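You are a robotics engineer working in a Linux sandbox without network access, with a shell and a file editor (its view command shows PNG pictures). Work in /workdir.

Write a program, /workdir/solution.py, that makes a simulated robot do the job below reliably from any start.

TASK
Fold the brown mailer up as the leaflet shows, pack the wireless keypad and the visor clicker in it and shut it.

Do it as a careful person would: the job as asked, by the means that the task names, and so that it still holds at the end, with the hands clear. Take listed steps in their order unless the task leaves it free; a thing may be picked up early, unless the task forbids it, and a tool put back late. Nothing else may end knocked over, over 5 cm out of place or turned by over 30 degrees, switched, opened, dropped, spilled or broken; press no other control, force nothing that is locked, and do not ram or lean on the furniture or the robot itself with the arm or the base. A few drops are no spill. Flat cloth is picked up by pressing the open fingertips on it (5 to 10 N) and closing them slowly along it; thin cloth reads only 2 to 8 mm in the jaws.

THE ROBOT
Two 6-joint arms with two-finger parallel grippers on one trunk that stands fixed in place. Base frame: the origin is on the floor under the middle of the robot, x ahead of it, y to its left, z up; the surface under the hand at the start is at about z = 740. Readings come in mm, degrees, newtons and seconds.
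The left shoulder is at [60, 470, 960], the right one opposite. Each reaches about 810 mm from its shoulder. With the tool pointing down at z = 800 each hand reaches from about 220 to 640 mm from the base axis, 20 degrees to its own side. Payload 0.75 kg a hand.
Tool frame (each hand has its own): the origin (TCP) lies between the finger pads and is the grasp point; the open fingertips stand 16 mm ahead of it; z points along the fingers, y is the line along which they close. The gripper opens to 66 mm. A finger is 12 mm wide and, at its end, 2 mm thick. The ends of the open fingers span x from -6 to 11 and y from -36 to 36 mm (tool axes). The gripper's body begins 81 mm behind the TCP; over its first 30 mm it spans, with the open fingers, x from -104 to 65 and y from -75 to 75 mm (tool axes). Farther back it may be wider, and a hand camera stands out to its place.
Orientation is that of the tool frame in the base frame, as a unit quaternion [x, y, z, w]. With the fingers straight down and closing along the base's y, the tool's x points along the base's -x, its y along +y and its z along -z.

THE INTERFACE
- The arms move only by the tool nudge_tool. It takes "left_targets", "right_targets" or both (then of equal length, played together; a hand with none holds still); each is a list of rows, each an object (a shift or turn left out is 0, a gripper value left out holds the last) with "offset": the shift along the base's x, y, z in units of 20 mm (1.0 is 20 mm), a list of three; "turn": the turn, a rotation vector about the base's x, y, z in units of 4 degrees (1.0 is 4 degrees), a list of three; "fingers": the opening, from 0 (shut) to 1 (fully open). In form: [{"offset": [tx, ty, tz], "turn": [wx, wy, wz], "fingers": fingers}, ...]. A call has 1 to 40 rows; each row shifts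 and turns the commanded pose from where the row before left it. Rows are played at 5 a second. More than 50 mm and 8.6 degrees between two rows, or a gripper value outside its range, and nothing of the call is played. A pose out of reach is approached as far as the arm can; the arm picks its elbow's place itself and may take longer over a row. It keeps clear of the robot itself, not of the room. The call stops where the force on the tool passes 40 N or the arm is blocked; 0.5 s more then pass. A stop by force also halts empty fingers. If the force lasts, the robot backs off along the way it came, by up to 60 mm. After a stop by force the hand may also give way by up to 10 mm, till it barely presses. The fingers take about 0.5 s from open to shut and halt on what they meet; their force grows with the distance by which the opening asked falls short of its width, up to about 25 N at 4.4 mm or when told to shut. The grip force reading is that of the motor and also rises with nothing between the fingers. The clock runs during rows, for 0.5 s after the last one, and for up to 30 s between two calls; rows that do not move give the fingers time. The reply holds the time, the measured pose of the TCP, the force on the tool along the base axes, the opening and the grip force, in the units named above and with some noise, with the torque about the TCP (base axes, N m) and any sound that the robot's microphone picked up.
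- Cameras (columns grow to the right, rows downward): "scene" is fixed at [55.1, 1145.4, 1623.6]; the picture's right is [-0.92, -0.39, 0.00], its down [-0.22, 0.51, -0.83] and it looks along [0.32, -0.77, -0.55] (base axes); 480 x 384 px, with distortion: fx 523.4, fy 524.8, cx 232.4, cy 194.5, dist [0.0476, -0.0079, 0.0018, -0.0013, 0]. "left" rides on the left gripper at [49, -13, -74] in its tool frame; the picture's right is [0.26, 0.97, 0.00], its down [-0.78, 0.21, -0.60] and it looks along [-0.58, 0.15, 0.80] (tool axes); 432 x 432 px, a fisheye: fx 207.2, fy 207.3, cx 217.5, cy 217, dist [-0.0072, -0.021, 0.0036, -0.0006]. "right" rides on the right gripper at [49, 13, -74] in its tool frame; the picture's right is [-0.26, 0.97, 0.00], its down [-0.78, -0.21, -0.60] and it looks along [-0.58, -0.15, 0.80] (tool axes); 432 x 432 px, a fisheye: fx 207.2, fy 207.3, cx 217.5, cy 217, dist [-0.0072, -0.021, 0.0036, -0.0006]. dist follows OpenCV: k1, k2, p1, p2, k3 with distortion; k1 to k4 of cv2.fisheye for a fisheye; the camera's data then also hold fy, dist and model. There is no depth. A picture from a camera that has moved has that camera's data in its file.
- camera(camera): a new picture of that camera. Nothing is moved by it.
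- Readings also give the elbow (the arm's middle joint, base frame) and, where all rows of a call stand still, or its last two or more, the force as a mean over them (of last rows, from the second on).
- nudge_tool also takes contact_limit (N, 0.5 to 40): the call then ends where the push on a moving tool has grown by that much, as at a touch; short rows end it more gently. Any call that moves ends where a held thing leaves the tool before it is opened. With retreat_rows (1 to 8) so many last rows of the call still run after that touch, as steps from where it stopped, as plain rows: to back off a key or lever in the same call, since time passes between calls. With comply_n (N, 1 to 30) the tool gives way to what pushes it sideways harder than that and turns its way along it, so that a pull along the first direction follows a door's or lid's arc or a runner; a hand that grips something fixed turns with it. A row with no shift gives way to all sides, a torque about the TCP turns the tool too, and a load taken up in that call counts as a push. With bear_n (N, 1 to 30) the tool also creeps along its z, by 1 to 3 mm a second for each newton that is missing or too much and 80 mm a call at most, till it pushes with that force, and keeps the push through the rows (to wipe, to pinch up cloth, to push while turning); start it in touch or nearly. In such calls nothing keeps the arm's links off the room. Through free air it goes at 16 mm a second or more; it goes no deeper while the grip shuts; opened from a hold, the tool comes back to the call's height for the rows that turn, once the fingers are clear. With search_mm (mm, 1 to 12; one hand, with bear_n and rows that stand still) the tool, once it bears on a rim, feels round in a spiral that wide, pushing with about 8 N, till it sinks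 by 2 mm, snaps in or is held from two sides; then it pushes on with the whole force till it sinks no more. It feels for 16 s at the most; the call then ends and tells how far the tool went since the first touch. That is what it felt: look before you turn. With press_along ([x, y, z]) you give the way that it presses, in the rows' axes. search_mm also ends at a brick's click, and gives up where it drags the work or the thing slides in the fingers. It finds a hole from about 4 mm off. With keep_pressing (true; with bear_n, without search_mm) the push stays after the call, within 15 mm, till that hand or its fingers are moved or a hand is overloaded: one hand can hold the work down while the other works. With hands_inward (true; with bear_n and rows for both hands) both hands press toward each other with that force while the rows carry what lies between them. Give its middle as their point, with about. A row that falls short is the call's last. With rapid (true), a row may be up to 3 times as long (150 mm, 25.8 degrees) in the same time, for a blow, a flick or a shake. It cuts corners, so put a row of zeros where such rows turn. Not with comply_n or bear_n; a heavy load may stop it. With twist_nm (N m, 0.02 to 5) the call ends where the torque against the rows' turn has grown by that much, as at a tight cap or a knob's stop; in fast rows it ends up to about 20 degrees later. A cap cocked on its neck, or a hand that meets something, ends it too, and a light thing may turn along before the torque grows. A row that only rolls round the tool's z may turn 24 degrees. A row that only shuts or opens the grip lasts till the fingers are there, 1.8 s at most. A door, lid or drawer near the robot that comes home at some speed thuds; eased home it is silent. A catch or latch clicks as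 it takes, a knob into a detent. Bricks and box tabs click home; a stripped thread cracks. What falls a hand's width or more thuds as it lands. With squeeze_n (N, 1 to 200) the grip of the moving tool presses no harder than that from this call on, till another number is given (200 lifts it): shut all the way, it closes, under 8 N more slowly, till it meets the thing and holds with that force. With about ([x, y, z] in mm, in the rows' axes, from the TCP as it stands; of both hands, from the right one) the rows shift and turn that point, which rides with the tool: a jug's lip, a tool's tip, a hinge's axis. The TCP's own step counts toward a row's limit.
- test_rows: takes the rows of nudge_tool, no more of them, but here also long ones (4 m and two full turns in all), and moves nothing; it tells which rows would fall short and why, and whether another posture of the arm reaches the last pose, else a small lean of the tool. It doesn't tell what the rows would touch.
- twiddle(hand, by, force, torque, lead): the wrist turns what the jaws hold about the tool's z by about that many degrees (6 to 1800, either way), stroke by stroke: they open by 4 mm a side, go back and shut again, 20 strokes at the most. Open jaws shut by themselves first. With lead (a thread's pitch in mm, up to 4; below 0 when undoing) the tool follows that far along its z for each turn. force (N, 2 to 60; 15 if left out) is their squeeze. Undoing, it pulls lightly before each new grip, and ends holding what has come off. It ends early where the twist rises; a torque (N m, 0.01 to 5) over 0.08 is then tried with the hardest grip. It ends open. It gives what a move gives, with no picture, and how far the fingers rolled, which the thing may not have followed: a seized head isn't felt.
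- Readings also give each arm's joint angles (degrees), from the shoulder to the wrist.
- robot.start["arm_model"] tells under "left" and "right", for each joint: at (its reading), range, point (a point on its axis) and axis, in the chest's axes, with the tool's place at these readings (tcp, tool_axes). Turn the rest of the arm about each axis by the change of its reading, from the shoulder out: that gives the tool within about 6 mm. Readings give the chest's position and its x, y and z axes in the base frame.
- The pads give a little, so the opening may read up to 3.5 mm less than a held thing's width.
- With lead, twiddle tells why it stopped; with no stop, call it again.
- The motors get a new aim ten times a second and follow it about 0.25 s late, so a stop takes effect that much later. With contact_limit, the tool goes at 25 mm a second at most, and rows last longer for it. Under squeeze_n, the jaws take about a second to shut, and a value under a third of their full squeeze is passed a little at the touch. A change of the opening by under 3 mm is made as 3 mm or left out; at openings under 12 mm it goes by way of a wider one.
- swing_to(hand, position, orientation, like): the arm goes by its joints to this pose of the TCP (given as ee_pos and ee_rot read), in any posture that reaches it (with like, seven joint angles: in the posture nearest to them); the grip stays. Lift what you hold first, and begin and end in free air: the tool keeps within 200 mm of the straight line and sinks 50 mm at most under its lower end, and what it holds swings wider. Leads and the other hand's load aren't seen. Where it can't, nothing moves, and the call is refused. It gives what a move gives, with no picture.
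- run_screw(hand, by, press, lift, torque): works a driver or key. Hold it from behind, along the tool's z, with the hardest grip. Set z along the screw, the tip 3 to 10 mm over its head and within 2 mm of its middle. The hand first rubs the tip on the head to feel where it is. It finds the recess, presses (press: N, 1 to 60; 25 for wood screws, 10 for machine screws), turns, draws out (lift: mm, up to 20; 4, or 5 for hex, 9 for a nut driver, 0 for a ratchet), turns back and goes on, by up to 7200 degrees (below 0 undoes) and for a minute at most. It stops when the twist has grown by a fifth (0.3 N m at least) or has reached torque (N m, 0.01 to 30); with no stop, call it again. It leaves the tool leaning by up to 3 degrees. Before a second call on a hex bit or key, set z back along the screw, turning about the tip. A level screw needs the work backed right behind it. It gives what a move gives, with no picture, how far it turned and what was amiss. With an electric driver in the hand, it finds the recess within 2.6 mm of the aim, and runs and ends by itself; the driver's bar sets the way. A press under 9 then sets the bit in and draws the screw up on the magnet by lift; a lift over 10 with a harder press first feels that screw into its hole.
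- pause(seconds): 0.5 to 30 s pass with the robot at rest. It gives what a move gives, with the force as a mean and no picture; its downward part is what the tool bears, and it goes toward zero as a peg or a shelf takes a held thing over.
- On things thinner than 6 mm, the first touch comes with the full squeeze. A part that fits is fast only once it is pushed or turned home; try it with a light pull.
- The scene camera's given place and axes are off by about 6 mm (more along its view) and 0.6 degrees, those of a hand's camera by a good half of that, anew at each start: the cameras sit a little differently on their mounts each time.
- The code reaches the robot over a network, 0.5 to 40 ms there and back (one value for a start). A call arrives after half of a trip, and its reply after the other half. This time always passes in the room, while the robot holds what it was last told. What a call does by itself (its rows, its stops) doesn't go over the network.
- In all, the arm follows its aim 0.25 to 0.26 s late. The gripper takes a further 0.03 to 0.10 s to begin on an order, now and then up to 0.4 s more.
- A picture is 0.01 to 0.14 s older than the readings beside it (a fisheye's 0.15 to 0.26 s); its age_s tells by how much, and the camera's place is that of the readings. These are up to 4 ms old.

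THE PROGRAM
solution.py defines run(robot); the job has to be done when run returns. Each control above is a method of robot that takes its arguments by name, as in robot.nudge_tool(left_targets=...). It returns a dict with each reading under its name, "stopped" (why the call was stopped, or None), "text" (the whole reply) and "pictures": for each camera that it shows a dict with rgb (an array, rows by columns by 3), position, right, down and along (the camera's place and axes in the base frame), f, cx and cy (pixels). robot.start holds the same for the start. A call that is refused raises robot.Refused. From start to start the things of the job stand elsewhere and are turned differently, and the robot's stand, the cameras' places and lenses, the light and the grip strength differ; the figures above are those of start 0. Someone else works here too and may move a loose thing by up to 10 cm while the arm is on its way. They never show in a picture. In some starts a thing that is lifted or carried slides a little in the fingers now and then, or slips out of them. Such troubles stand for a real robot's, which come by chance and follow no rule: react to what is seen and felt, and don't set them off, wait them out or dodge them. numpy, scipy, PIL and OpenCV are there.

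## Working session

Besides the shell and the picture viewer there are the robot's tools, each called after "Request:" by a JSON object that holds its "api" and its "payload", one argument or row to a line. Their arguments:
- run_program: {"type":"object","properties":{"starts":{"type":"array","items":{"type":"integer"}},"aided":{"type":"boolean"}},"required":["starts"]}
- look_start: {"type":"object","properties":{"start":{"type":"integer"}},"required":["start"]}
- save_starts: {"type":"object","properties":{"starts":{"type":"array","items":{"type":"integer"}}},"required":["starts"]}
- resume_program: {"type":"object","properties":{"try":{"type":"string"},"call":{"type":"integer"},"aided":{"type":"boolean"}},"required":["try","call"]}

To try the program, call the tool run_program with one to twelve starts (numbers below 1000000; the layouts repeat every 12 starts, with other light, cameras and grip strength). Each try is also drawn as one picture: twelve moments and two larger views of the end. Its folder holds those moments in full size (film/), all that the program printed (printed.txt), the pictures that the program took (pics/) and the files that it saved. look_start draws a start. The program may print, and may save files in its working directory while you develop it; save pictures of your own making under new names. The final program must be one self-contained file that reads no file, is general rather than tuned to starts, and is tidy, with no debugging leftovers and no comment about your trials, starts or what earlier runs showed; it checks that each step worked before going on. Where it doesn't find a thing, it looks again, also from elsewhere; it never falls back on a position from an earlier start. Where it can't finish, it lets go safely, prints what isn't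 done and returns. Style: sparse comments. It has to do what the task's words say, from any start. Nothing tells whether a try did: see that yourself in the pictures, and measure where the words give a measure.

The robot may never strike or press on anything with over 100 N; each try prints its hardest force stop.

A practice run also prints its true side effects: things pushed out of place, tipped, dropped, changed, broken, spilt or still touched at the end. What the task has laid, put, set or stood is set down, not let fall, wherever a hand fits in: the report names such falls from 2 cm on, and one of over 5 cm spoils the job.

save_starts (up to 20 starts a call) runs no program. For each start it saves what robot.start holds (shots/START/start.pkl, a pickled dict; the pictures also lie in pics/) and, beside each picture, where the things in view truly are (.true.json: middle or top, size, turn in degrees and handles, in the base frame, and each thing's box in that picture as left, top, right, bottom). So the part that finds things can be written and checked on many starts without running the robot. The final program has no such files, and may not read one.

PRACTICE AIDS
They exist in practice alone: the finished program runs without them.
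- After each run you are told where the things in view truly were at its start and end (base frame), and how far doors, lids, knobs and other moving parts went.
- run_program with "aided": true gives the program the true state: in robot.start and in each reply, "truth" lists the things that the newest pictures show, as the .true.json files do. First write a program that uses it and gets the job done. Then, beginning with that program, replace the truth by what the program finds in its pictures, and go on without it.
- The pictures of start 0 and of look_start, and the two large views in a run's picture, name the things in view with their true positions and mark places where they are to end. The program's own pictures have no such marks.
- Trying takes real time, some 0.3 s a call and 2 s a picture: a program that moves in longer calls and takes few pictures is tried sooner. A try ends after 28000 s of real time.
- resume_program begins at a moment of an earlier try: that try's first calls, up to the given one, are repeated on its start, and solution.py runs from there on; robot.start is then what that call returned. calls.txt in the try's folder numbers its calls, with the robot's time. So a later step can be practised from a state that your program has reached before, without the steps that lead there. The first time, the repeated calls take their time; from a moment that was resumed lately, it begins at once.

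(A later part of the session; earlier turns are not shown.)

Request:
{"api": "resume_program", "payload": {
  "try": "024_start55",
  "call": 106,
  "aided": true
}}

```text
start 55: the program crashed; ended at 215 s after 32 calls; force stops 0; side effects: wj mailer is still touched; picture: runs/031_start55/film.png
truly, at the start (base frame, mm): brown mailer middle [315.0, 5.0, 741.0], turned -84.0 degrees; wireless keypad middle [530.0, -281.0, 749.0], turned -144.0 degrees; brown mailer inside top [319.0, 5.0, 743.0], turned -84.0 degrees; visor clicker middle [429.0, 254.0, 748.0], turned 108.0 degrees; brown mailer right back ear middle [411.0, -96.0, 741.0], turned to 0.0 degrees (shut 90.0, open 0.0); brown mailer right wall top middle [330.0, -148.0, 741.0], turned to 0.0 degrees (shut 90.0, open 0.0); brown mailer right inner wall middle [333.0, -181.0, 741.0], turned to 0.0 degrees (shut 90.0, open 0.0); brown mailer right outer wall middle [327.0, -114.0, 741.0], turned to -0.0 degrees (shut 90.0, open 0.0); brown mailer right lid wing middle [497.0, -77.0, 741.0], turned to 0.0 degrees (shut 90.0, open 0.0); brown mailer right front ear middle [240.0, -113.0, 741.0], turned to -0.0 degrees (shut 90.0, open 0.0); brown mailer back wall middle [401.0, 13.0, 741.0], turned to -0.0 degrees (shut 90.0, open 0.0); brown mailer lid middle [486.0, 22.0, 741.0], turned to -0.0 degrees (shut 90.0, open 0.0); brown mailer front wall middle [228.0, -4.0, 741.0], turned to 0.0 degrees (shut 90.0, open 0.0); brown mailer left outer wall middle [303.0, 123.0, 741.0], turned to -0.0 degrees (shut 90.0, open 0.0); brown mailer left front ear middle [219.0, 105.0, 741.0], turned to -0.0 degrees (shut 90.0, open 0.0); brown mailer left wall top middle [300.0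, 157.0, 741.0], turned to 0.0 degrees (shut 90.0, open 0.0)
truly, at the end (base frame, mm): brown mailer middle [374.0, -27.0, 741.0], turned -90.0 degrees; wireless keypad middle [530.0, -281.0, 749.0], turned -144.0 degrees; brown mailer inside top [378.0, -27.0, 743.0], turned -90.0 degrees; visor clicker middle [429.0, 254.0, 748.0], turned 108.0 degrees; brown mailer front wall middle [288.0, -27.0, 742.0], turned to 0.1 degrees (shut 90.0, open 0.0); brown mailer right back ear middle [458.0, -138.0, 750.0], turned to 6.8 degrees (shut 90.0, open 0.0); brown mailer right front ear middle [288.0, -137.0, 742.0], turned to 0.0 degrees (shut 90.0, open 0.0); brown mailer right outer wall middle [373.0, -146.0, 742.0], turned to 0.0 degrees (shut 90.0, open 0.0); brown mailer right lid wing middle [545.0, -128.0, 763.0], turned to -0.0 degrees (shut 90.0, open 0.0); brown mailer right wall top middle [373.0, -180.0, 742.0], turned to 0.6 degrees (shut 90.0, open 0.0); brown mailer back wall middle [461.0, -28.0, 747.0], turned to 11.2 degrees (shut 90.0, open 0.0); brown mailer right inner wall middle [373.0, -214.0, 742.0], turned to -0.0 degrees (shut 90.0, open 0.0); brown mailer left front ear middle [289.0, 83.0, 742.0], turned to 0.1 degrees (shut 90.0, open 0.0); brown mailer lid middle [545.0, -29.0, 763.0], turned to -1.3 degrees (shut 90.0, open 0.0); brown mailer left outer wall middle [375.0, 92.0, 742.0], turned to 0.0 degrees (shut 90.0, open 0.0); brown mailer left back ear middle [460.0, 82.0, 747.0], turned to 0.1 degrees (shut 90.0, open 0.0)
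truly, parts that move: brown mailer right back ear turns from 90 (shut) to 0 (open) degrees: 0 at the start, -0.1 to 24 on the way, 6.8 at the end; brown mailer right wall top turns from 90 (shut) to 0 (open) degrees: 0 at the start, 0 to 0.6 on the way, 0.6 at the end; brown mailer right inner wall turns from 90 (shut) to 0 (open) degrees: 0 at the start, 0 to 0 on the way, -0 at the end; brown mailer right outer wall turns from 90 (shut) to 0 (open) degrees: -0 at the start, -0 to -0 on the way, 0 at the end; brown mailer right lid wing turns from 90 (shut) to 0 (open) degrees: 0 at the start, 0 to 0 on the way, -0 at the end; brown mailer right front ear turns from 90 (shut) to 0 (open) degrees: -0 at the start, -0 to -0 on the way, 0 at the end; brown mailer back wall turns from 90 (shut) to 0 (open) degrees: -0 at the start, -0 to 45.1 on the way, 11.2 at the end; brown mailer lid turns from 90 (shut) to 0 (open) degrees: -0 at the start, -1.3 to -0 on the way, -1.3 at the end
touch [104.4 118.3   2.1]
in [104.4 114.4   2. ] [-8.3 17.8  0.3]
up [-3.3 29.2 42.7] 51.71701345675065
[18] hooked: box 375,-27,-90 back=2 | fit [ 0.5 -0.1] 1.0 0.73
touch [104.  118.1   2.1]
in [104.3 114.6   2.3] [-4.  16.1 -2.1]
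up [ 1.2 36.1 45. ] 57.693125647850586
[32] hooked: box 374,-27,-90 back=11 Rbe=7 | fit [1.3 0.1] 0.2 0.62
MARK hooked call 138
Traceback (most recent call last):
  File "solution.py", line 1005, in run
    mark(R,W,'hooked');assert a0>12
                              ^^^^^
AssertionError
```

```bash
cd /workdir && ls -la . src dev && wc -l src/*.py
```

```text
.:
total 96
drwxr-xr-x  9 agent agent  4096 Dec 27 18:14 .
drwxr-xr-x 22 root  root   4096 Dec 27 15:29 ..
drwxr-xr-x  3 agent agent  4096 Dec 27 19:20 dev
drwxr-xr-x  2 agent agent  4096 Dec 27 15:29 pics
drwxr-xr-x 33 agent agent  4096 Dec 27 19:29 runs
drwxr-xr-x 34 agent agent  4096 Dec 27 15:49 shots
-rw-r--r--  1 agent agent 45460 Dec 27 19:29 solution.py
drwxr-xr-x  2 agent agent  4096 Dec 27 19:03 src
drwxr-xr-x  3 agent agent  4096 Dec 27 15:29 start0
-rw-r--r--  1 agent agent   860 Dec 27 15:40 tools_truth.py
drwxr-xr-x  2 agent agent  4096 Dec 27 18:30 v

dev:
total 268
drwxr-xr-x 3 agent agent  4096 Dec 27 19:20 .
drwxr-xr-x 9 agent agent  4096 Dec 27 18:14 ..
drwxr-xr-x 2 agent agent  4096 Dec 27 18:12 __pycache__
-rw-r--r-- 1 agent agent  1370 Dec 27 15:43 base.py
-rw-r--r-- 1 agent agent   911 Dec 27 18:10 cal1.py
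-rw-r--r-- 1 agent agent 93657 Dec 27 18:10 cal19.pkl
-rw-r--r-- 1 agent agent  1370 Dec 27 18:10 cal2.py
-rw-r--r-- 1 agent agent  2141 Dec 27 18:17 cal55.pkl
-rw-r--r-- 1 agent agent  1824 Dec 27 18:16 e1.py
-rw-r--r-- 1 agent agent  2336 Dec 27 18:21 e2.py
-rw-r--r-- 1 agent agent  1836 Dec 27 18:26 e3.py
-rw-r--r-- 1 agent agent  1479 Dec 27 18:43 e4.py
-rw-r--r-- 1 agent agent  1118 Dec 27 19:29 e5.py
-rw-r--r-- 1 agent agent   801 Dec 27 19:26 e6.py
-rw-r--r-- 1 agent agent  2954 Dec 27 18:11 exp.py
-rw-r--r-- 1 agent agent  2894 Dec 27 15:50 fit0.py
-rw-r--r-- 1 agent agent   577 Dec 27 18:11 fr1.py
-rw-r--r-- 1 agent agent   628 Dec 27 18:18 g1.py
-rw-r--r-- 1 agent agent  1133 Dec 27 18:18 g2.py
-rw-r--r-- 1 agent agent  4476 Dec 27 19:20 harness.py
-rw-r--r-- 1 agent agent  2293 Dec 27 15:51 kin.py
-rw-r--r-- 1 agent agent 39864 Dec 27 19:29 lib.py
-rw-r--r-- 1 agent agent   302 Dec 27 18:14 mk.py
-rw-r--r-- 1 agent agent  1226 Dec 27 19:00 off.py
-rw-r--r-- 1 agent agent   643 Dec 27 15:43 r1.py
-rw-r--r-- 1 agent agent   396 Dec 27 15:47 r2.py
-rw-r--r-- 1 agent agent  1019 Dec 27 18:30 sheet.py
-rw-r--r-- 1 agent agent   429 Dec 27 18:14 t1.py
-rw-r--r-- 1 agent agent   422 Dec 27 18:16 t2.py
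-rw-r--r-- 1 agent agent   558 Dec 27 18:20 t3.py
-rw-r--r-- 1 agent agent   465 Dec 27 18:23 t4.py
-rw-r--r-- 1 agent agent   289 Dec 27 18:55 t5.py
-rw-r--r-- 1 agent agent   696 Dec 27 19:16 t6.py
-rw-r--r-- 1 agent agent  1132 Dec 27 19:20 t7.py
-rw-r--r-- 1 agent agent  1032 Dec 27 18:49 top.py

src:
total 60
drwxr-xr-x 2 agent agent 4096 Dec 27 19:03 .
drwxr-xr-x 9 agent agent 4096 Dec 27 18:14 ..
-rw-r--r-- 1 agent agent 6336 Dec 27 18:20 a_geom.py
-rw-r--r-- 1 agent agent 3748 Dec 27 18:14 b_model.py
-rw-r--r-- 1 agent agent 4151 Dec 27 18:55 c_fit.py
-rw-r--r-- 1 agent agent 9193 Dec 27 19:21 d_arms.py
-rw-r--r-- 1 agent agent 2343 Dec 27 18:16 e_calib.py
-rw-r--r-- 1 agent agent 3785 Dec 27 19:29 f_shape.py
-rw-r--r-- 1 agent agent 3200 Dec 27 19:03 g_world.py
-rw-r--r-- 1 agent agent 7108 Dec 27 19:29 h_touch.py
  190 src/a_geom.py
   82 src/b_model.py
   80 src/c_fit.py
  211 src/d_arms.py
   49 src/e_calib.py
   88 src/f_shape.py
   74 src/g_world.py
  149 src/h_touch.py
  923 total
```

```bash
cd /workdir && cat src/a_geom.py src/b_model.py
```

```text
import cv2
import numpy as np
from numpy.linalg import inv, norm
from scipy.ndimage import gaussian_filter, map_coordinates
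from scipy.optimize import least_squares
from scipy.spatial import ConvexHull
from scipy.spatial.transform import Rotation

TABLE = 740.0
HANDS = ("left", "right")
SIDE = {"left": -1, "right": 1}
OTHER = {"left": "right", "right": "left"}
UP = np.array([0.0, 0.0, 1.0])


class Trouble(Exception):
    """A step that could not be done."""


# ---------------------------------------------------------------- geometry

def pose(p=(0, 0, 0), R=np.eye(3)):
    T = np.eye(4)
    T[:3, :3], T[:3, 3] = R, p
    return T


def unit(v):
    v = np.asarray(v, float)
    return v / (norm(v, axis=-1, keepdims=True) + 1e-12)


def sin(deg):
    return np.sin(np.radians(deg))


def cos(deg):
    return np.cos(np.radians(deg))


def heading(v):
    return np.degrees(np.arctan2(v[1], v[0]))


def wrap(deg):
    return (deg + 180) % 360 - 180


def rot(axis, deg):
    R, i, j = np.eye(3), (axis + 1) % 3, (axis + 2) % 3
    R[i, i] = R[j, j] = cos(deg)
    R[j, i], R[i, j] = sin(deg), -sin(deg)
    return R


def turn(vector):
    return cv2.Rodrigues(np.radians(np.asarray(vector, float)))[0]


def turn_of(R):
    return Rotation.from_matrix(R[:3, :3]).as_rotvec(degrees=True)


def aim(z, y):
    z, y = unit(z), np.asarray(y, float)
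    y = unit(y - z * (y @ z))
    return np.array([np.cross(y, z), y, z]).T


def at(T, points):
    return np.asarray(points, float) @ T[:3, :3].T + T[:3, 3]


def small(x):
    return pose(x[:3], turn(x[3:6]))


def on_table(x, y, yaw):
    return pose((x, y, TABLE), rot(2, yaw))


def shifted(T, v):
    return pose(T[:3, 3] + v, T[:3, :3])


def between(A, B, t):
    R = turn(t * turn_of(B[:3, :3] @ A[:3, :3].T)) @ A[:3, :3]
    return pose(A[:3, 3] + t * (B[:3, 3] - A[:3, 3]), R)


DOWN = aim((0, 0, -1), (0, 1, 0))


# -------------------------------------------------------------- kinematics

Q_LOW = np.array([-175.0, -104, 2, -175, -105, -175])
Q_HIGH = np.array([175.0, 70, 178, 175, 126, 175])
FLANGE = aim((1, 0, 0), (0, 1, 0))
UPPER_ARM = np.hypot(60, 300)


def shoulder(hand):
    return np.array([60.0, -470.0 * SIDE[hand], 960.0])


def chain(hand, q):
    """The tool's pose, and a point and the axis of each joint."""
    s, p, R = SIDE[hand], shoulder(hand), np.eye(3)
    links = ((2, s, q[0], (0, 0, 0)), (1, 1, q[1], (60, 0, 300)), (1, 1, q[2] - 90, (200, 0, 0)),
             (0, s, q[3], (100, 0, 0)), (1, 1, q[4], (105, 0, 0)), (0, s, q[5], (95, 0, 0)))
    points, axes = [], []
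    for axis, sign, angle, link in links:
        points.append(p)
        axes.append(sign * R[:, axis])
        R = R @ rot(axis, sign * angle)
        p = p + R @ link
    return pose(p, R @ FLANGE), np.array(points), np.array(axes)


def forward(hand, q):
    return chain(hand, q)[0]


def postures(hand, T):
    """Both wrist postures that give this pose, whatever the joints' ranges."""
    s, w = SIDE[hand], T[:3, 3] - 200 * T[:3, 2] - shoulder(hand)
    r, d = np.hypot(w[0], w[1]), norm(w)
    if not 20 < d < UPPER_ARM + 299.9:
        return []
    lean = 90 - heading((r, w[2])) - np.degrees(np.arccos((UPPER_ARM ** 2 + d * d - 9e4) / (2 * UPPER_ARM * d)))
    q2 = lean - heading((300, 60))
    dip = heading((r - UPPER_ARM * sin(lean), UPPER_ARM * cos(lean) - w[2]))
    R = (rot(2, heading(w)) @ rot(1, dip)).T @ T[:3, :3] @ FLANGE.T
    bend = np.degrees(np.arccos(np.clip(R[0, 0], -1, 1)))
    return [np.array([s * heading(w), q2, dip + 90 - q2, s * heading((-k * R[2, 0], k * R[1, 0])), k * bend,
                      s * heading((k * R[0, 2], k * R[0, 1]))]) for k in (1, -1)]


# ----------------------------------------------------------------- cameras

class View:
    """One picture with its lens and its place."""

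    def __init__(self, picture):
        self.rgb = np.asarray(picture["rgb"])
        self.lens = picture
        self.fisheye = picture.get("model") == "fisheye"
        self.dist = np.array(picture.get("dist", np.zeros(5)), float)
        self.focus = np.array([picture["f"], picture.get("fy", picture["f"])])
        self.centre = np.array([picture["cx"], picture["cy"]])
        u, _, v = np.linalg.svd(np.array([picture["right"], picture["down"], picture["along"]], float).T)
        self.given = pose(picture["position"], u @ v)
        self.T = self.given
        self.smooth = gaussian_filter(self.rgb.astype(np.float32), (0.6, 0.6, 0))
        self.light = self.smooth.mean(2)
        self.white = np.percentile(self.light, 85)
        self.warm = (self.smooth[..., 0] - self.smooth[..., 2]) / (3 * self.light + 0.1 * self.white)

    def project(self, points, T=None):
        T = self.T if T is None else T
        Q, d = (np.asarray(points, float) - T[:3, 3]) @ T[:3, :3], self.dist
        if self.fisheye:
            r = np.hypot(Q[..., 0], Q[..., 1]) + 1e-9
            a = np.minimum(np.arctan2(r, Q[..., 2]), 1.7)
            b = a * a
            xy = Q[..., :2] * (a * (1 + b * (d[0] + b * (d[1] + b * (d[2] + b * d[3])))) / r)[..., None]
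        else:
            x, y = np.moveaxis(np.clip(Q[..., :2] / np.maximum(Q[..., 2:], 1), -1.2, 1.2), -1, 0)
            b = x * x + y * y
            k = 1 + b * (d[0] + b * (d[1] + b * d[4]))
            xy = np.stack([x * k + 2 * d[2] * x * y + d[3] * (b + 2 * x * x),
                           y * k + d[2] * (b + 2 * y * y) + 2 * d[3] * x * y], -1)
        return xy * self.focus + self.centre

    def rays(self, pixels, T=None):
        T = self.T if T is None else T
        want = (np.asarray(pixels, float) - self.centre) / self.focus
        xy = want.copy()
        for _ in range(7):
            r = norm(xy, axis=-1, keepdims=True) + 1e-9
            D = np.concatenate([xy * np.sin(r) / r, np.cos(r)] if self.fisheye else [xy, np.ones_like(r)], -1)
            xy += want - (self.project(100 * D, np.eye(4)) - self.centre) / self.focus
        return unit(D) @ T[:3, :3].T

    def inside(self, pixels, border=3):
        ok = np.all((pixels > border) & (pixels < np.array(self.light.shape[::-1]) - 1 - border), -1)
        return ok & (norm(pixels - self.centre, axis=-1) < 218 - border) if self.fisheye else ok

    def sample(self, layer, pixels):
        return map_coordinates(layer, [pixels[..., 1], pixels[..., 0]], order=1, mode="nearest")


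# -------------------------------------------------------------- the mailer
# Its frame lies on the table under the middle of the floor panel: x to the right, y toward the lid.

CARD = 3.0
HALF_X, HALF_Y, WALL = 88.5, 56.5, 61.0


def both_halves(half):
    return half + [(-x, y) for x, y in reversed(half)]


def blank():
    """Panel name: parent, a point of its crease, the way it lies from there, its outline."""
    panels = {
        "floor": (None, (0, 0), (0, 1), both_halves([(88.5, -56.5), (88.5, 56.5)])),
        "front": ("floor", (0, -56.5), (0, -1), both_halves([(85, -117.3), (85, -56.5)])),
        "back": ("floor", (0, 56.5), (0, 1), both_halves([(85, 56.5), (85, 117.5)])),
        "lid": ("back", (0, 117.5), (0, 1), both_halves([(77, 117.5), (77, 227)])),
        "tuck": ("lid", (0, 227), (0, 1), both_halves([(72, 227), (72, 264), (69.5, 273), (63, 279.5), (54, 282)])),
    }
    ear = [(85, 59), (133, 59), (137, 63), (137, 99.5), (113, 114.5), (85, 114.5)]
    wing = [(77, 120), (90, 123), (102, 130), (112, 139.5), (121, 151.5), (128, 166), (128, 202.5), (77, 221.5)]
    for hand, s in SIDE.items():
        for name, parent, x, outline in (
                ("front ear", "front", 85, [(x, -y) for x, y in reversed(ear)]),
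                ("back ear", "back", 85, ear),
                ("outer", "floor", 88.5, [(88.5, -57.7), (149.3, -57.7), (149.3, 57.7), (88.5, 57.7)]),
                ("top", hand + " outer", 149.3, [(149.3, -53.7), (156.3, -53.7), (156.3, 53.7), (149.3, 53.7)]),
                ("inner", hand + " top", 156.3, [(156.3, -53.7), (215, -51.7), (215, 51.7), (156.3, 53.7)]),
                ("wing", "lid", 77, wing)):
            panels[hand + " " + name] = (parent, (s * x, 0), (s, 0), [(s * a, b) for a, b in outline[::s]])
    return {name: (parent, np.array([*crease, CARD / 2]), np.array([*way, 0.0]), np.array(outline, float))
            for name, (parent, crease, way, outline) in panels.items()}


PANELS = blank()
CREASES = [name for name in PANELS if name != "floor"]


def unfold(M, angles):
    """For each panel, the transform from the flat blank to where it is now."""
    frames = {"floor": M}
    for name in CREASES:
        parent, crease, way, _ = PANELS[name]
        R = turn(np.cross(way, UP) * angles.get(name, 0.0))
        frames[name] = frames[parent] @ pose(crease - R @ crease, R)
    return frames


def rim_samples(step=5.0):
    """Points along each panel's outline: the panel, the point, the outward normal."""
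    rows = []
    for k, (_, _, _, outline) in enumerate(PANELS.values()):
        for a, b in zip(outline, np.roll(outline, -1, 0)):
            n, out = int(norm(b - a) / step), unit((b[1] - a[1], a[0] - b[0]))
            rows += [(k, *(a + (b - a) * (i + 0.5) / n), CARD / 2, *out, 0) for i in range(n)]
    rows = np.array(rows)
    return rows[:, 0].astype(int), rows[:, 1:4], rows[:, 4:7]


RIM_PANEL, RIM_POINT, RIM_OUT = rim_samples()


def depth_in(outline, xy):
    """How far points lie inside a convex outline."""
    edge = np.roll(outline, -1, 0) - outline
    out = unit(edge[:, ::-1] * (1, -1))
    return ((outline * out).sum(1) - xy @ out.T).min(-1)


def cast(frames, eye, rays, grow=0.0):
    """For each ray, the distance to the first panel that it meets, and that panel's number."""
    best, which = np.full(len(rays), np.inf), np.full(len(rays), -1)
    for k, name in enumerate(PANELS):
        F = frames[name]
        o, d = (eye - F[:3, 3]) @ F[:3, :3], rays @ F[:3, :3]
        t = (CARD / 2 - o[2]) / np.where(np.abs(d[:, 2]) < 1e-6, 1e-6, d[:, 2])
        hit = (t > 0) & (t < best) & (depth_in(PANELS[name][3], o[:2] + t[:, None] * d[:, :2]) > -grow)
        best[hit], which[hit] = t[hit], k
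    return best, which
```

```bash
cd /workdir && cat src/c_fit.py src/d_arms.py src/e_calib.py
```

```text
# ------------------------------------------------- fitting it to pictures

def rim_now(frames, index, lift):
    F = np.array([frames[name] for name in PANELS])[RIM_PANEL[index]]
    return np.einsum("nij,nj->ni", F[:, :3, :3], RIM_POINT[index] + lift[:, None] * UP) + F[:, :3, 3]


def silhouette(view, frames):
    """The rim samples that show against the background: number, face, pixel, outward way in the picture."""
    index, eye = np.arange(len(RIM_PANEL)), view.T[:3, 3]
    R = np.array([frames[name][:3, :3] for name in PANELS])[RIM_PANEL]
    P = rim_now(frames, index, np.zeros(len(index)))
    out, face = np.einsum("nij,nj->ni", R, RIM_OUT), R[:, :, 2]
    sight = unit(P - eye)
    across = unit(np.cross(sight, np.cross(face, out)))
    across *= np.sign((across * out).sum(1))[:, None]
    lift = CARD / 2 * np.sign((across * face).sum(1))
    P = P + lift[:, None] * face
    far = norm(P - eye, axis=1)
    beside = unit(P + across * (3.5 * far / view.focus[0] + 1.5)[:, None] - eye)
    pixel = view.project(P)
    along = unit(view.project(P + 0.5 * np.cross(face, out)) - pixel)
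    way = along[:, ::-1] * (1, -1)
    way *= np.sign(((view.project(P + 0.5 * across) - pixel) * way).sum(1))[:, None]
    ok = (cast(frames, eye, beside)[1] < 0) & view.inside(pixel, 5) & (np.abs((sight * face).sum(1)) > 0.15)
    return index[ok], lift[ok], pixel[ok], way[ok]


def match_edges(view, frames, reach):
    """Seeks the step from brown to not brown near each silhouette sample."""
    index, lift, pixel, way = silhouette(view, frames)
    steps = np.arange(-reach - 2, reach + 2.1, 0.5)
    line = pixel[:, None] + way[:, None] * steps[:, None]
    warm, light = view.sample(view.warm, line), view.sample(view.light, line)
    lit = view.inside(line) & (light > 0.36 * view.white)
    drop = (warm[:, :-8] - warm[:, 8:]) * lit[:, :-8] * lit[:, 8:]
    slope = warm[:, 3:-5] - warm[:, 5:-3]
    k = np.clip(((drop > 0.045) * slope).argmax(1), 1, slope.shape[1] - 2)
    i = np.arange(len(k))
    a, b, c = slope[i, k - 1], slope[i, k], slope[i, k + 1]
    offset = steps[k + 4] + 0.25 * np.clip((a - c) / np.minimum(a - 2 * b + c, -1e-9), -1, 1)
    ok = drop[i, k] > 0.045
    seen = lit[:, len(steps) // 2 - 4] & lit[:, len(steps) // 2 + 4]
    return index[ok], lift[ok], (pixel + way * offset[:, None])[ok], way[ok], int(seen.sum())


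def locate_camera(view, frames, reach=28):
    """Moves the view's camera till the mailer's outline fits. Returns the number and share of samples that do."""
    for r in [r for r in (28, 20, 12, 6) if r <= reach] + [3, 2]:
        index, lift, found, way, seen = match_edges(view, frames, r)
        if len(index) < 40:
            return 0, 0.0
        P = rim_now(frames, index, lift)
        fit = least_squares(lambda x: ((view.project(P, view.T @ small(x)) - found) * way).sum(1),
                            np.zeros(6), loss="cauchy", f_scale=max(0.5, r / 6), max_nfev=12)
        view.T = view.T @ small(fit.x)
    good = np.abs(fit.fun) < 1
    view.matches = index[good], lift[good], found[good], way[good]
    return int(good.sum()), good.sum() / max(seen, 1)


def fit_mailer(views, M, angles, free=(), reaches=(12, 6, 3, 2)):
    """Fits the mailer's place, and the free creases, to views. Returns them with the share of samples that fit."""
    def state(x):
        return M @ pose((x[0], x[1], 0), rot(2, x[2])), {**angles, **{n: angles.get(n, 0) + d for n, d in zip(free, x[3:])}}

    def misses(x):
        frames = unfold(*state(x))
        return np.concatenate([((view.project(rim_now(frames, index, lift)) - found) * way).sum(1)
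                               for view, (index, lift, found, way, _) in zip(views, matches)] + [x / spread])

    x, spread = np.zeros(3 + len(free)), np.array([15, 15, 8] + [20] * len(free))
    for reach in reaches:
        frames = unfold(*state(x))
        matches = [match_edges(view, frames, reach) for view in views]
        fit = least_squares(misses, x, loss="cauchy", f_scale=max(0.7, reach / 5), max_nfev=8)
        x = fit.x
    return *state(x), (np.abs(fit.fun[:-len(x)]) < 1.5).sum() / max(1, sum(m[4] for m in matches))


# ---------------------------------------------------------------- the arms

STIFFNESS = np.array([2.8, 3.9, 5, 3, 3, 3])  # N m per degree
SAG = np.array([[0, 0.29, 0, 0.8, 0, 0], [0, 0.13, 0, 0.42, 0, 0]])  # degrees per N m of weight, each way


class Arm:
    """One arm: its calibration, the pose that it is told and the lag of its joints."""

    SPREAD = np.array([3, 3, 3, 4, 4, 4, 8, 8, 6, 3.5, 3.5, 8, 0.35, 0.35, 0.35])

    def __init__(self, hand, reply):
        self.hand = hand
        self.error = np.zeros(15)  # joint zeros, shift of the foot, camera mount
        self.lag = np.array([[-0.22, -0.1, -0.55, -0.05, -0.35, -0.25], [0.06, 0.8, 0.0, 0.2, 0.2, 0.15]])
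        self.way = np.zeros(6)
        self.push = np.zeros(3)  # the force that the fingertips are to exert
        self.opening = 66.0
        self.update(reply)
        self.told = self.read
        self.goal = self.q

    def update(self, reply):
        h = self.hand
        self.read = pose(reply[h + "_ee_pos"], Rotation.from_quat(reply[h + "_ee_rot"]).as_matrix())
        self.angles = np.delete(np.array(reply[h + "_joint angles"], float), 2)
        self.width = reply[h + "_grip_width"]
        self.force = np.array(reply.get(h + "_mean force", reply[h + "_ft_force"]), float)

    def corrected(self, read, angles, error):
        nominal, true = forward(self.hand, angles), forward(self.hand, angles + error[:6])
        return pose(read[:3, 3] + (true - nominal)[:3, 3] + error[6:9], true[:3, :3] @ nominal[:3, :3].T @ read[:3, :3])

    @property
    def T(self):
        return self.corrected(self.read, self.angles, self.error)

    @property
    def q(self):
        found = self.postures(self.T)
        return min(found, key=lambda q: np.abs(q - self.angles).sum()) if found else self.angles

    @property
    def target(self):
        return self.pose_at(self.goal)

    def pose_at(self, q):
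        return shifted(forward(self.hand, q + self.error[:6]), self.error[6:9])

    def postures(self, T):
        return [q - self.error[:6] for q in postures(self.hand, shifted(T, -self.error[6:9]))]

    def solve(self, T, margin=2.0):
        """The joint readings for a true pose, with the wrist bent down and clear of its singularity."""
        for q in self.postures(T)[:1]:
            if q[4] > 8 + margin and np.all(q > Q_LOW + margin) and np.all(q < Q_HIGH - margin):
                return q
        return None

    def lead(self, q, way):
        T, points, axes = chain(self.hand, q)
        masses = ((0.9, 1, points[1:3].mean(0)), (0.8, 2, points[3]), (0.2, 3, points[4]), (0.8, 5, at(T, (0, 0, -110))))
        weight = sum(9.81e-3 * kg * np.cross(points - p, axes)[:, 2] * (np.arange(6) <= last) for kg, last, p in masses)
        lag = self.lag + SAG * weight
        load = np.cross(axes, at(T, TIP) - points) @ self.push / 1000 / STIFFNESS
        told = q + load + np.where(way == 0, lag.mean(0), np.where(way < 0, lag[0], lag[1]))
        return forward(self.hand, np.clip(told, Q_LOW + 0.5, Q_HIGH - 0.5))


def rows_between(A, B):
    return int(max(norm(B[:3, 3] - A[:3, 3]) / 48, norm(turn_of(B @ inv(A))) / 8.3)) + 1


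class Hands:
    """Moves both arms in true coordinates."""

    def __init__(self, robot):
        self.robot, self.reply = robot, robot.start
        self.arms = {h: Arm(h, robot.start) for h in HANDS}

    def __getitem__(self, hand):
        return self.arms[hand]

    def take(self, reply):
        self.reply = reply
        for arm in self.arms.values():
            arm.update(reply)

    def swing(self, hand, q):
        arm = self[hand]
        T = arm.lead(q, np.zeros(6))
        self.take(self.robot.swing_to(hand=hand, position=T[:3, 3].tolist(), like=np.insert(q, 2, 0).tolist(),
                                      orientation=Rotation.from_matrix(T[:3, :3]).as_quat().tolist()))
        arm.told, arm.goal, arm.way = T, q, np.zeros(6)

    def send(self, told, still=0, **options):
        """Plays lists of commanded poses. Returns whether they ran to their end."""
        count = max(map(len, told.values()))
        rows = {h: [] for h in told}
        now = {h: self[h].told for h in told}
        for i in range(count):
            to = {h: path[min(i, len(path) - 1)] for h, path in told.items()}
            n = max(rows_between(now[h], to[h]) for h in told)
            for h in told:
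                rows[h] += n * [{"offset": ((to[h] - now[h])[:3, 3] / (20 * n)).tolist(),
                                 "turn": (turn_of(to[h] @ inv(now[h])) / (4 * n)).tolist(),
                                 "fingers": self[h].opening / 66}]
            now = to
        for h in told:
            rows[h] += still * [{"fingers": self[h].opening / 66}]
        for i in range(0, len(rows[h]), 40):
            self.take(self.robot.nudge_tool(**{h + "_targets": r[i:i + 40] for h, r in rows.items()}, **options))
            if self.reply["stopped"] or "out of reach" in self.reply["text"]:
                self.interrupted(told)
                return False
        for h in told:
            self[h].told = now[h]
        return True

    def interrupted(self, hands):
        for h in hands:
            arm = self[h]
            arm.told, arm.goal, arm.way, arm.push = arm.read, arm.q, np.zeros(6), np.zeros(3)

    def run(self, paths, still=0, pushes=None, **options):
        """Follows lists of joint readings, leading each joint by its friction. Pushes are forces along the way."""
        told = {}
        for h, path in paths.items():
            arm, told[h] = self[h], []
            last = arm.goal
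            for i, q in enumerate(path):
                arm.push = arm.push if pushes is None else pushes[i]
                moved = np.abs(q - last) > 0.08
                arm.way = np.where(moved, np.sign(q - last), arm.way)
                last = np.where(moved, q, last)
                told[h].append(arm.lead(q, arm.way))
            arm.goal = path[-1]
        return self.send(told, still, **options)

    def joint_path(self, hand, poses):
        path = [self[hand].solve(T, 0.5) for T in poses]
        if any(q is None for q in path):
            raise Trouble(f"the {hand} arm cannot reach")
        return path

    def line(self, hand, T, step=15.0, start=None):
        A = self[hand].target if start is None else start
        n = int(max(norm((T - A)[:3, 3]) / step, norm(turn_of(T @ inv(A))) / min(6.0, step))) + 1
        return [between(A, T, (i + 1) / n) for i in range(n)]

    def follow(self, hand, poses, still=0, **options):
        return self.run({hand: self.joint_path(hand, poses)}, still, **options)

    def move(self, hand, T, step=15.0, still=0, **options):
        return self.follow(hand, self.line(hand, T, step), still, **options)

    def arc(self, hand, q, start=None):
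        start = self[hand].goal if start is None else start
        n = int(np.max(np.abs(q - start) * (1.8, 1.8, 1.8, 1, 1, 1)) / 7) + 1
        return [start + (q - start) * (i + 1) / n for i in range(n)]

    def settle(self, hand, within=1.0, tries=5):
        """Works the friction out of a hand that is in free air."""
        arm = self[hand]
        for _ in range(tries):
            if norm(at(arm.T, (0, 0, 16)) - at(arm.target, (0, 0, 16))) < within:
                break
            miss = arm.goal - arm.q
            for j in np.flatnonzero(arm.way):
                k = int(arm.way[j] > 0)
                arm.lag[k, j] += np.clip(0.8 * miss[j], -0.7, 0.7) * (j not in (3, 5))
            arm.way = np.where(np.abs(miss) > (0.05, 0.06, 0.07, 0.3, 0.15, 0.5), np.sign(miss), 0)
            self.send({hand: [arm.lead(arm.goal, arm.way)]}, 1)
        arm.way = np.zeros(6)
        self.send({hand: [arm.lead(arm.goal, arm.way)]})
        return norm((arm.T - arm.target)[:3, 3])

    def touch(self, hand, way=-UP, most=16):
        """Creeps on till the fingertips are held back. Returns whether they were."""
        arm, start = self[hand], self[hand].target
        for step in range(2, most + 1, 2):
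            self.follow(hand, [shifted(start, step * way)])
            if (at(arm.target, TIP) - at(arm.T, TIP)) @ way > 2.8:
                return True
        return False

    def press(self, hand, newtons):
        """Bears down where the hand is now."""
        arm = self[hand]
        arm.goal, arm.way, arm.push = arm.q, np.array([0, np.sign(newtons), 0, 0, 0, 0]), -newtons * UP
        self.send({hand: [between(arm.told, arm.lead(arm.goal, arm.way), t) for t in (0.5, 1)]}, 1)

    def grip(self, hand, opening, **options):
        self[hand].opening = opening
        self.send({hand: [self[hand].told]}, 3, **options)
        return self[hand].width

    def look(self, camera):
        view = View(self.robot.camera(camera=camera)["pictures"][camera])
        view.camera = camera
        if camera in HANDS:
            arm = self[camera]
            view.read, view.angles = arm.read, arm.angles
            view.T = self.camera_pose(view, arm.error)
        return view

    def camera_pose(self, view, error):
        tool = self[view.camera].corrected(view.read, view.angles, error)
        return tool @ inv(view.read) @ view.given @ small(error[9:])


# ------------------------------------------------------------- calibration

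def calibrate(hands, groups):
    """Fits both arms' errors to views of the flat blank. A group is [x, y, yaw] with the views taken there."""
    data = []
    for g, (_, views) in enumerate(groups):
        for view in views:
            index, lift, found, way = [a[::3] for a in view.matches]
            data.append((g, view, RIM_POINT[index] + lift[:, None] * UP, found, way))
    first = np.ravel([place for place, _ in groups])

    def misses(x):
        errors = dict(zip(HANDS, x[:30].reshape(2, 15)))
        out = [x[:30] / np.tile(Arm.SPREAD, 2), (x[30:] - first) / 50]
        for g, view, P, found, way in data:
            T = hands.camera_pose(view, errors[view.camera])
            e = ((view.project(at(on_table(*x[30 + 3 * g:33 + 3 * g]), P), T) - found) * way).sum(1)
            out.append(0.7 * e / (1 + (e / 2) ** 2) ** 0.25)
        return np.concatenate(out)

    x = least_squares(misses, np.concatenate([hands[h].error for h in HANDS] + [first]), max_nfev=12).x
    for h, error in zip(HANDS, x[:30].reshape(2, 15)):
        hands[h].error = error
    for group, place in zip(groups, x[30:].reshape(-1, 3)):
        group[0] = place
    return np.sqrt(np.mean(misses(x)[len(x):] ** 2))


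def viewpoints(arm, M, count):
    """Postures with well spread wrist angles whose camera sees the blank."""
    rng, found = np.random.default_rng(1), []
    for _ in range(2500):
        R = turn(rng.uniform(0, 45) * rot(2, rng.uniform(0, 360))[0]) @ rot(2, rng.uniform(0, 360)) @ DOWN
        sight = R @ (-0.75, -0.15 * SIDE[arm.hand], 0.64)
        if sight[2] > -0.7:
            continue
        eye = at(M, (rng.uniform(-40, 40), rng.uniform(10, 70), 0)) + sight / sight[2] * rng.uniform(180, 250)
        T = pose(eye - R @ (49, 0, -74), R)
        q = arm.solve(T, 7)
        if q is not None and abs(q[3]) < 75 and T[2, 3] > 850 and 260 < T[0, 3] < 440 and at(T, (0, 0, -200))[0] > 190:
            found.append(q)
    found = np.array(found)
    chosen = [found[np.abs(found - np.median(found, 0)).sum(1).argmin()]]
    while len(chosen) < count:
        gaps = norm((found[:, None] - np.array(chosen)) * (2, 2, 1.5, 1, 1.3, 0.5), axis=2).min(1)
        chosen.append(found[gaps.argmax()])
    return sorted(chosen, key=lambda q: q[5])
```

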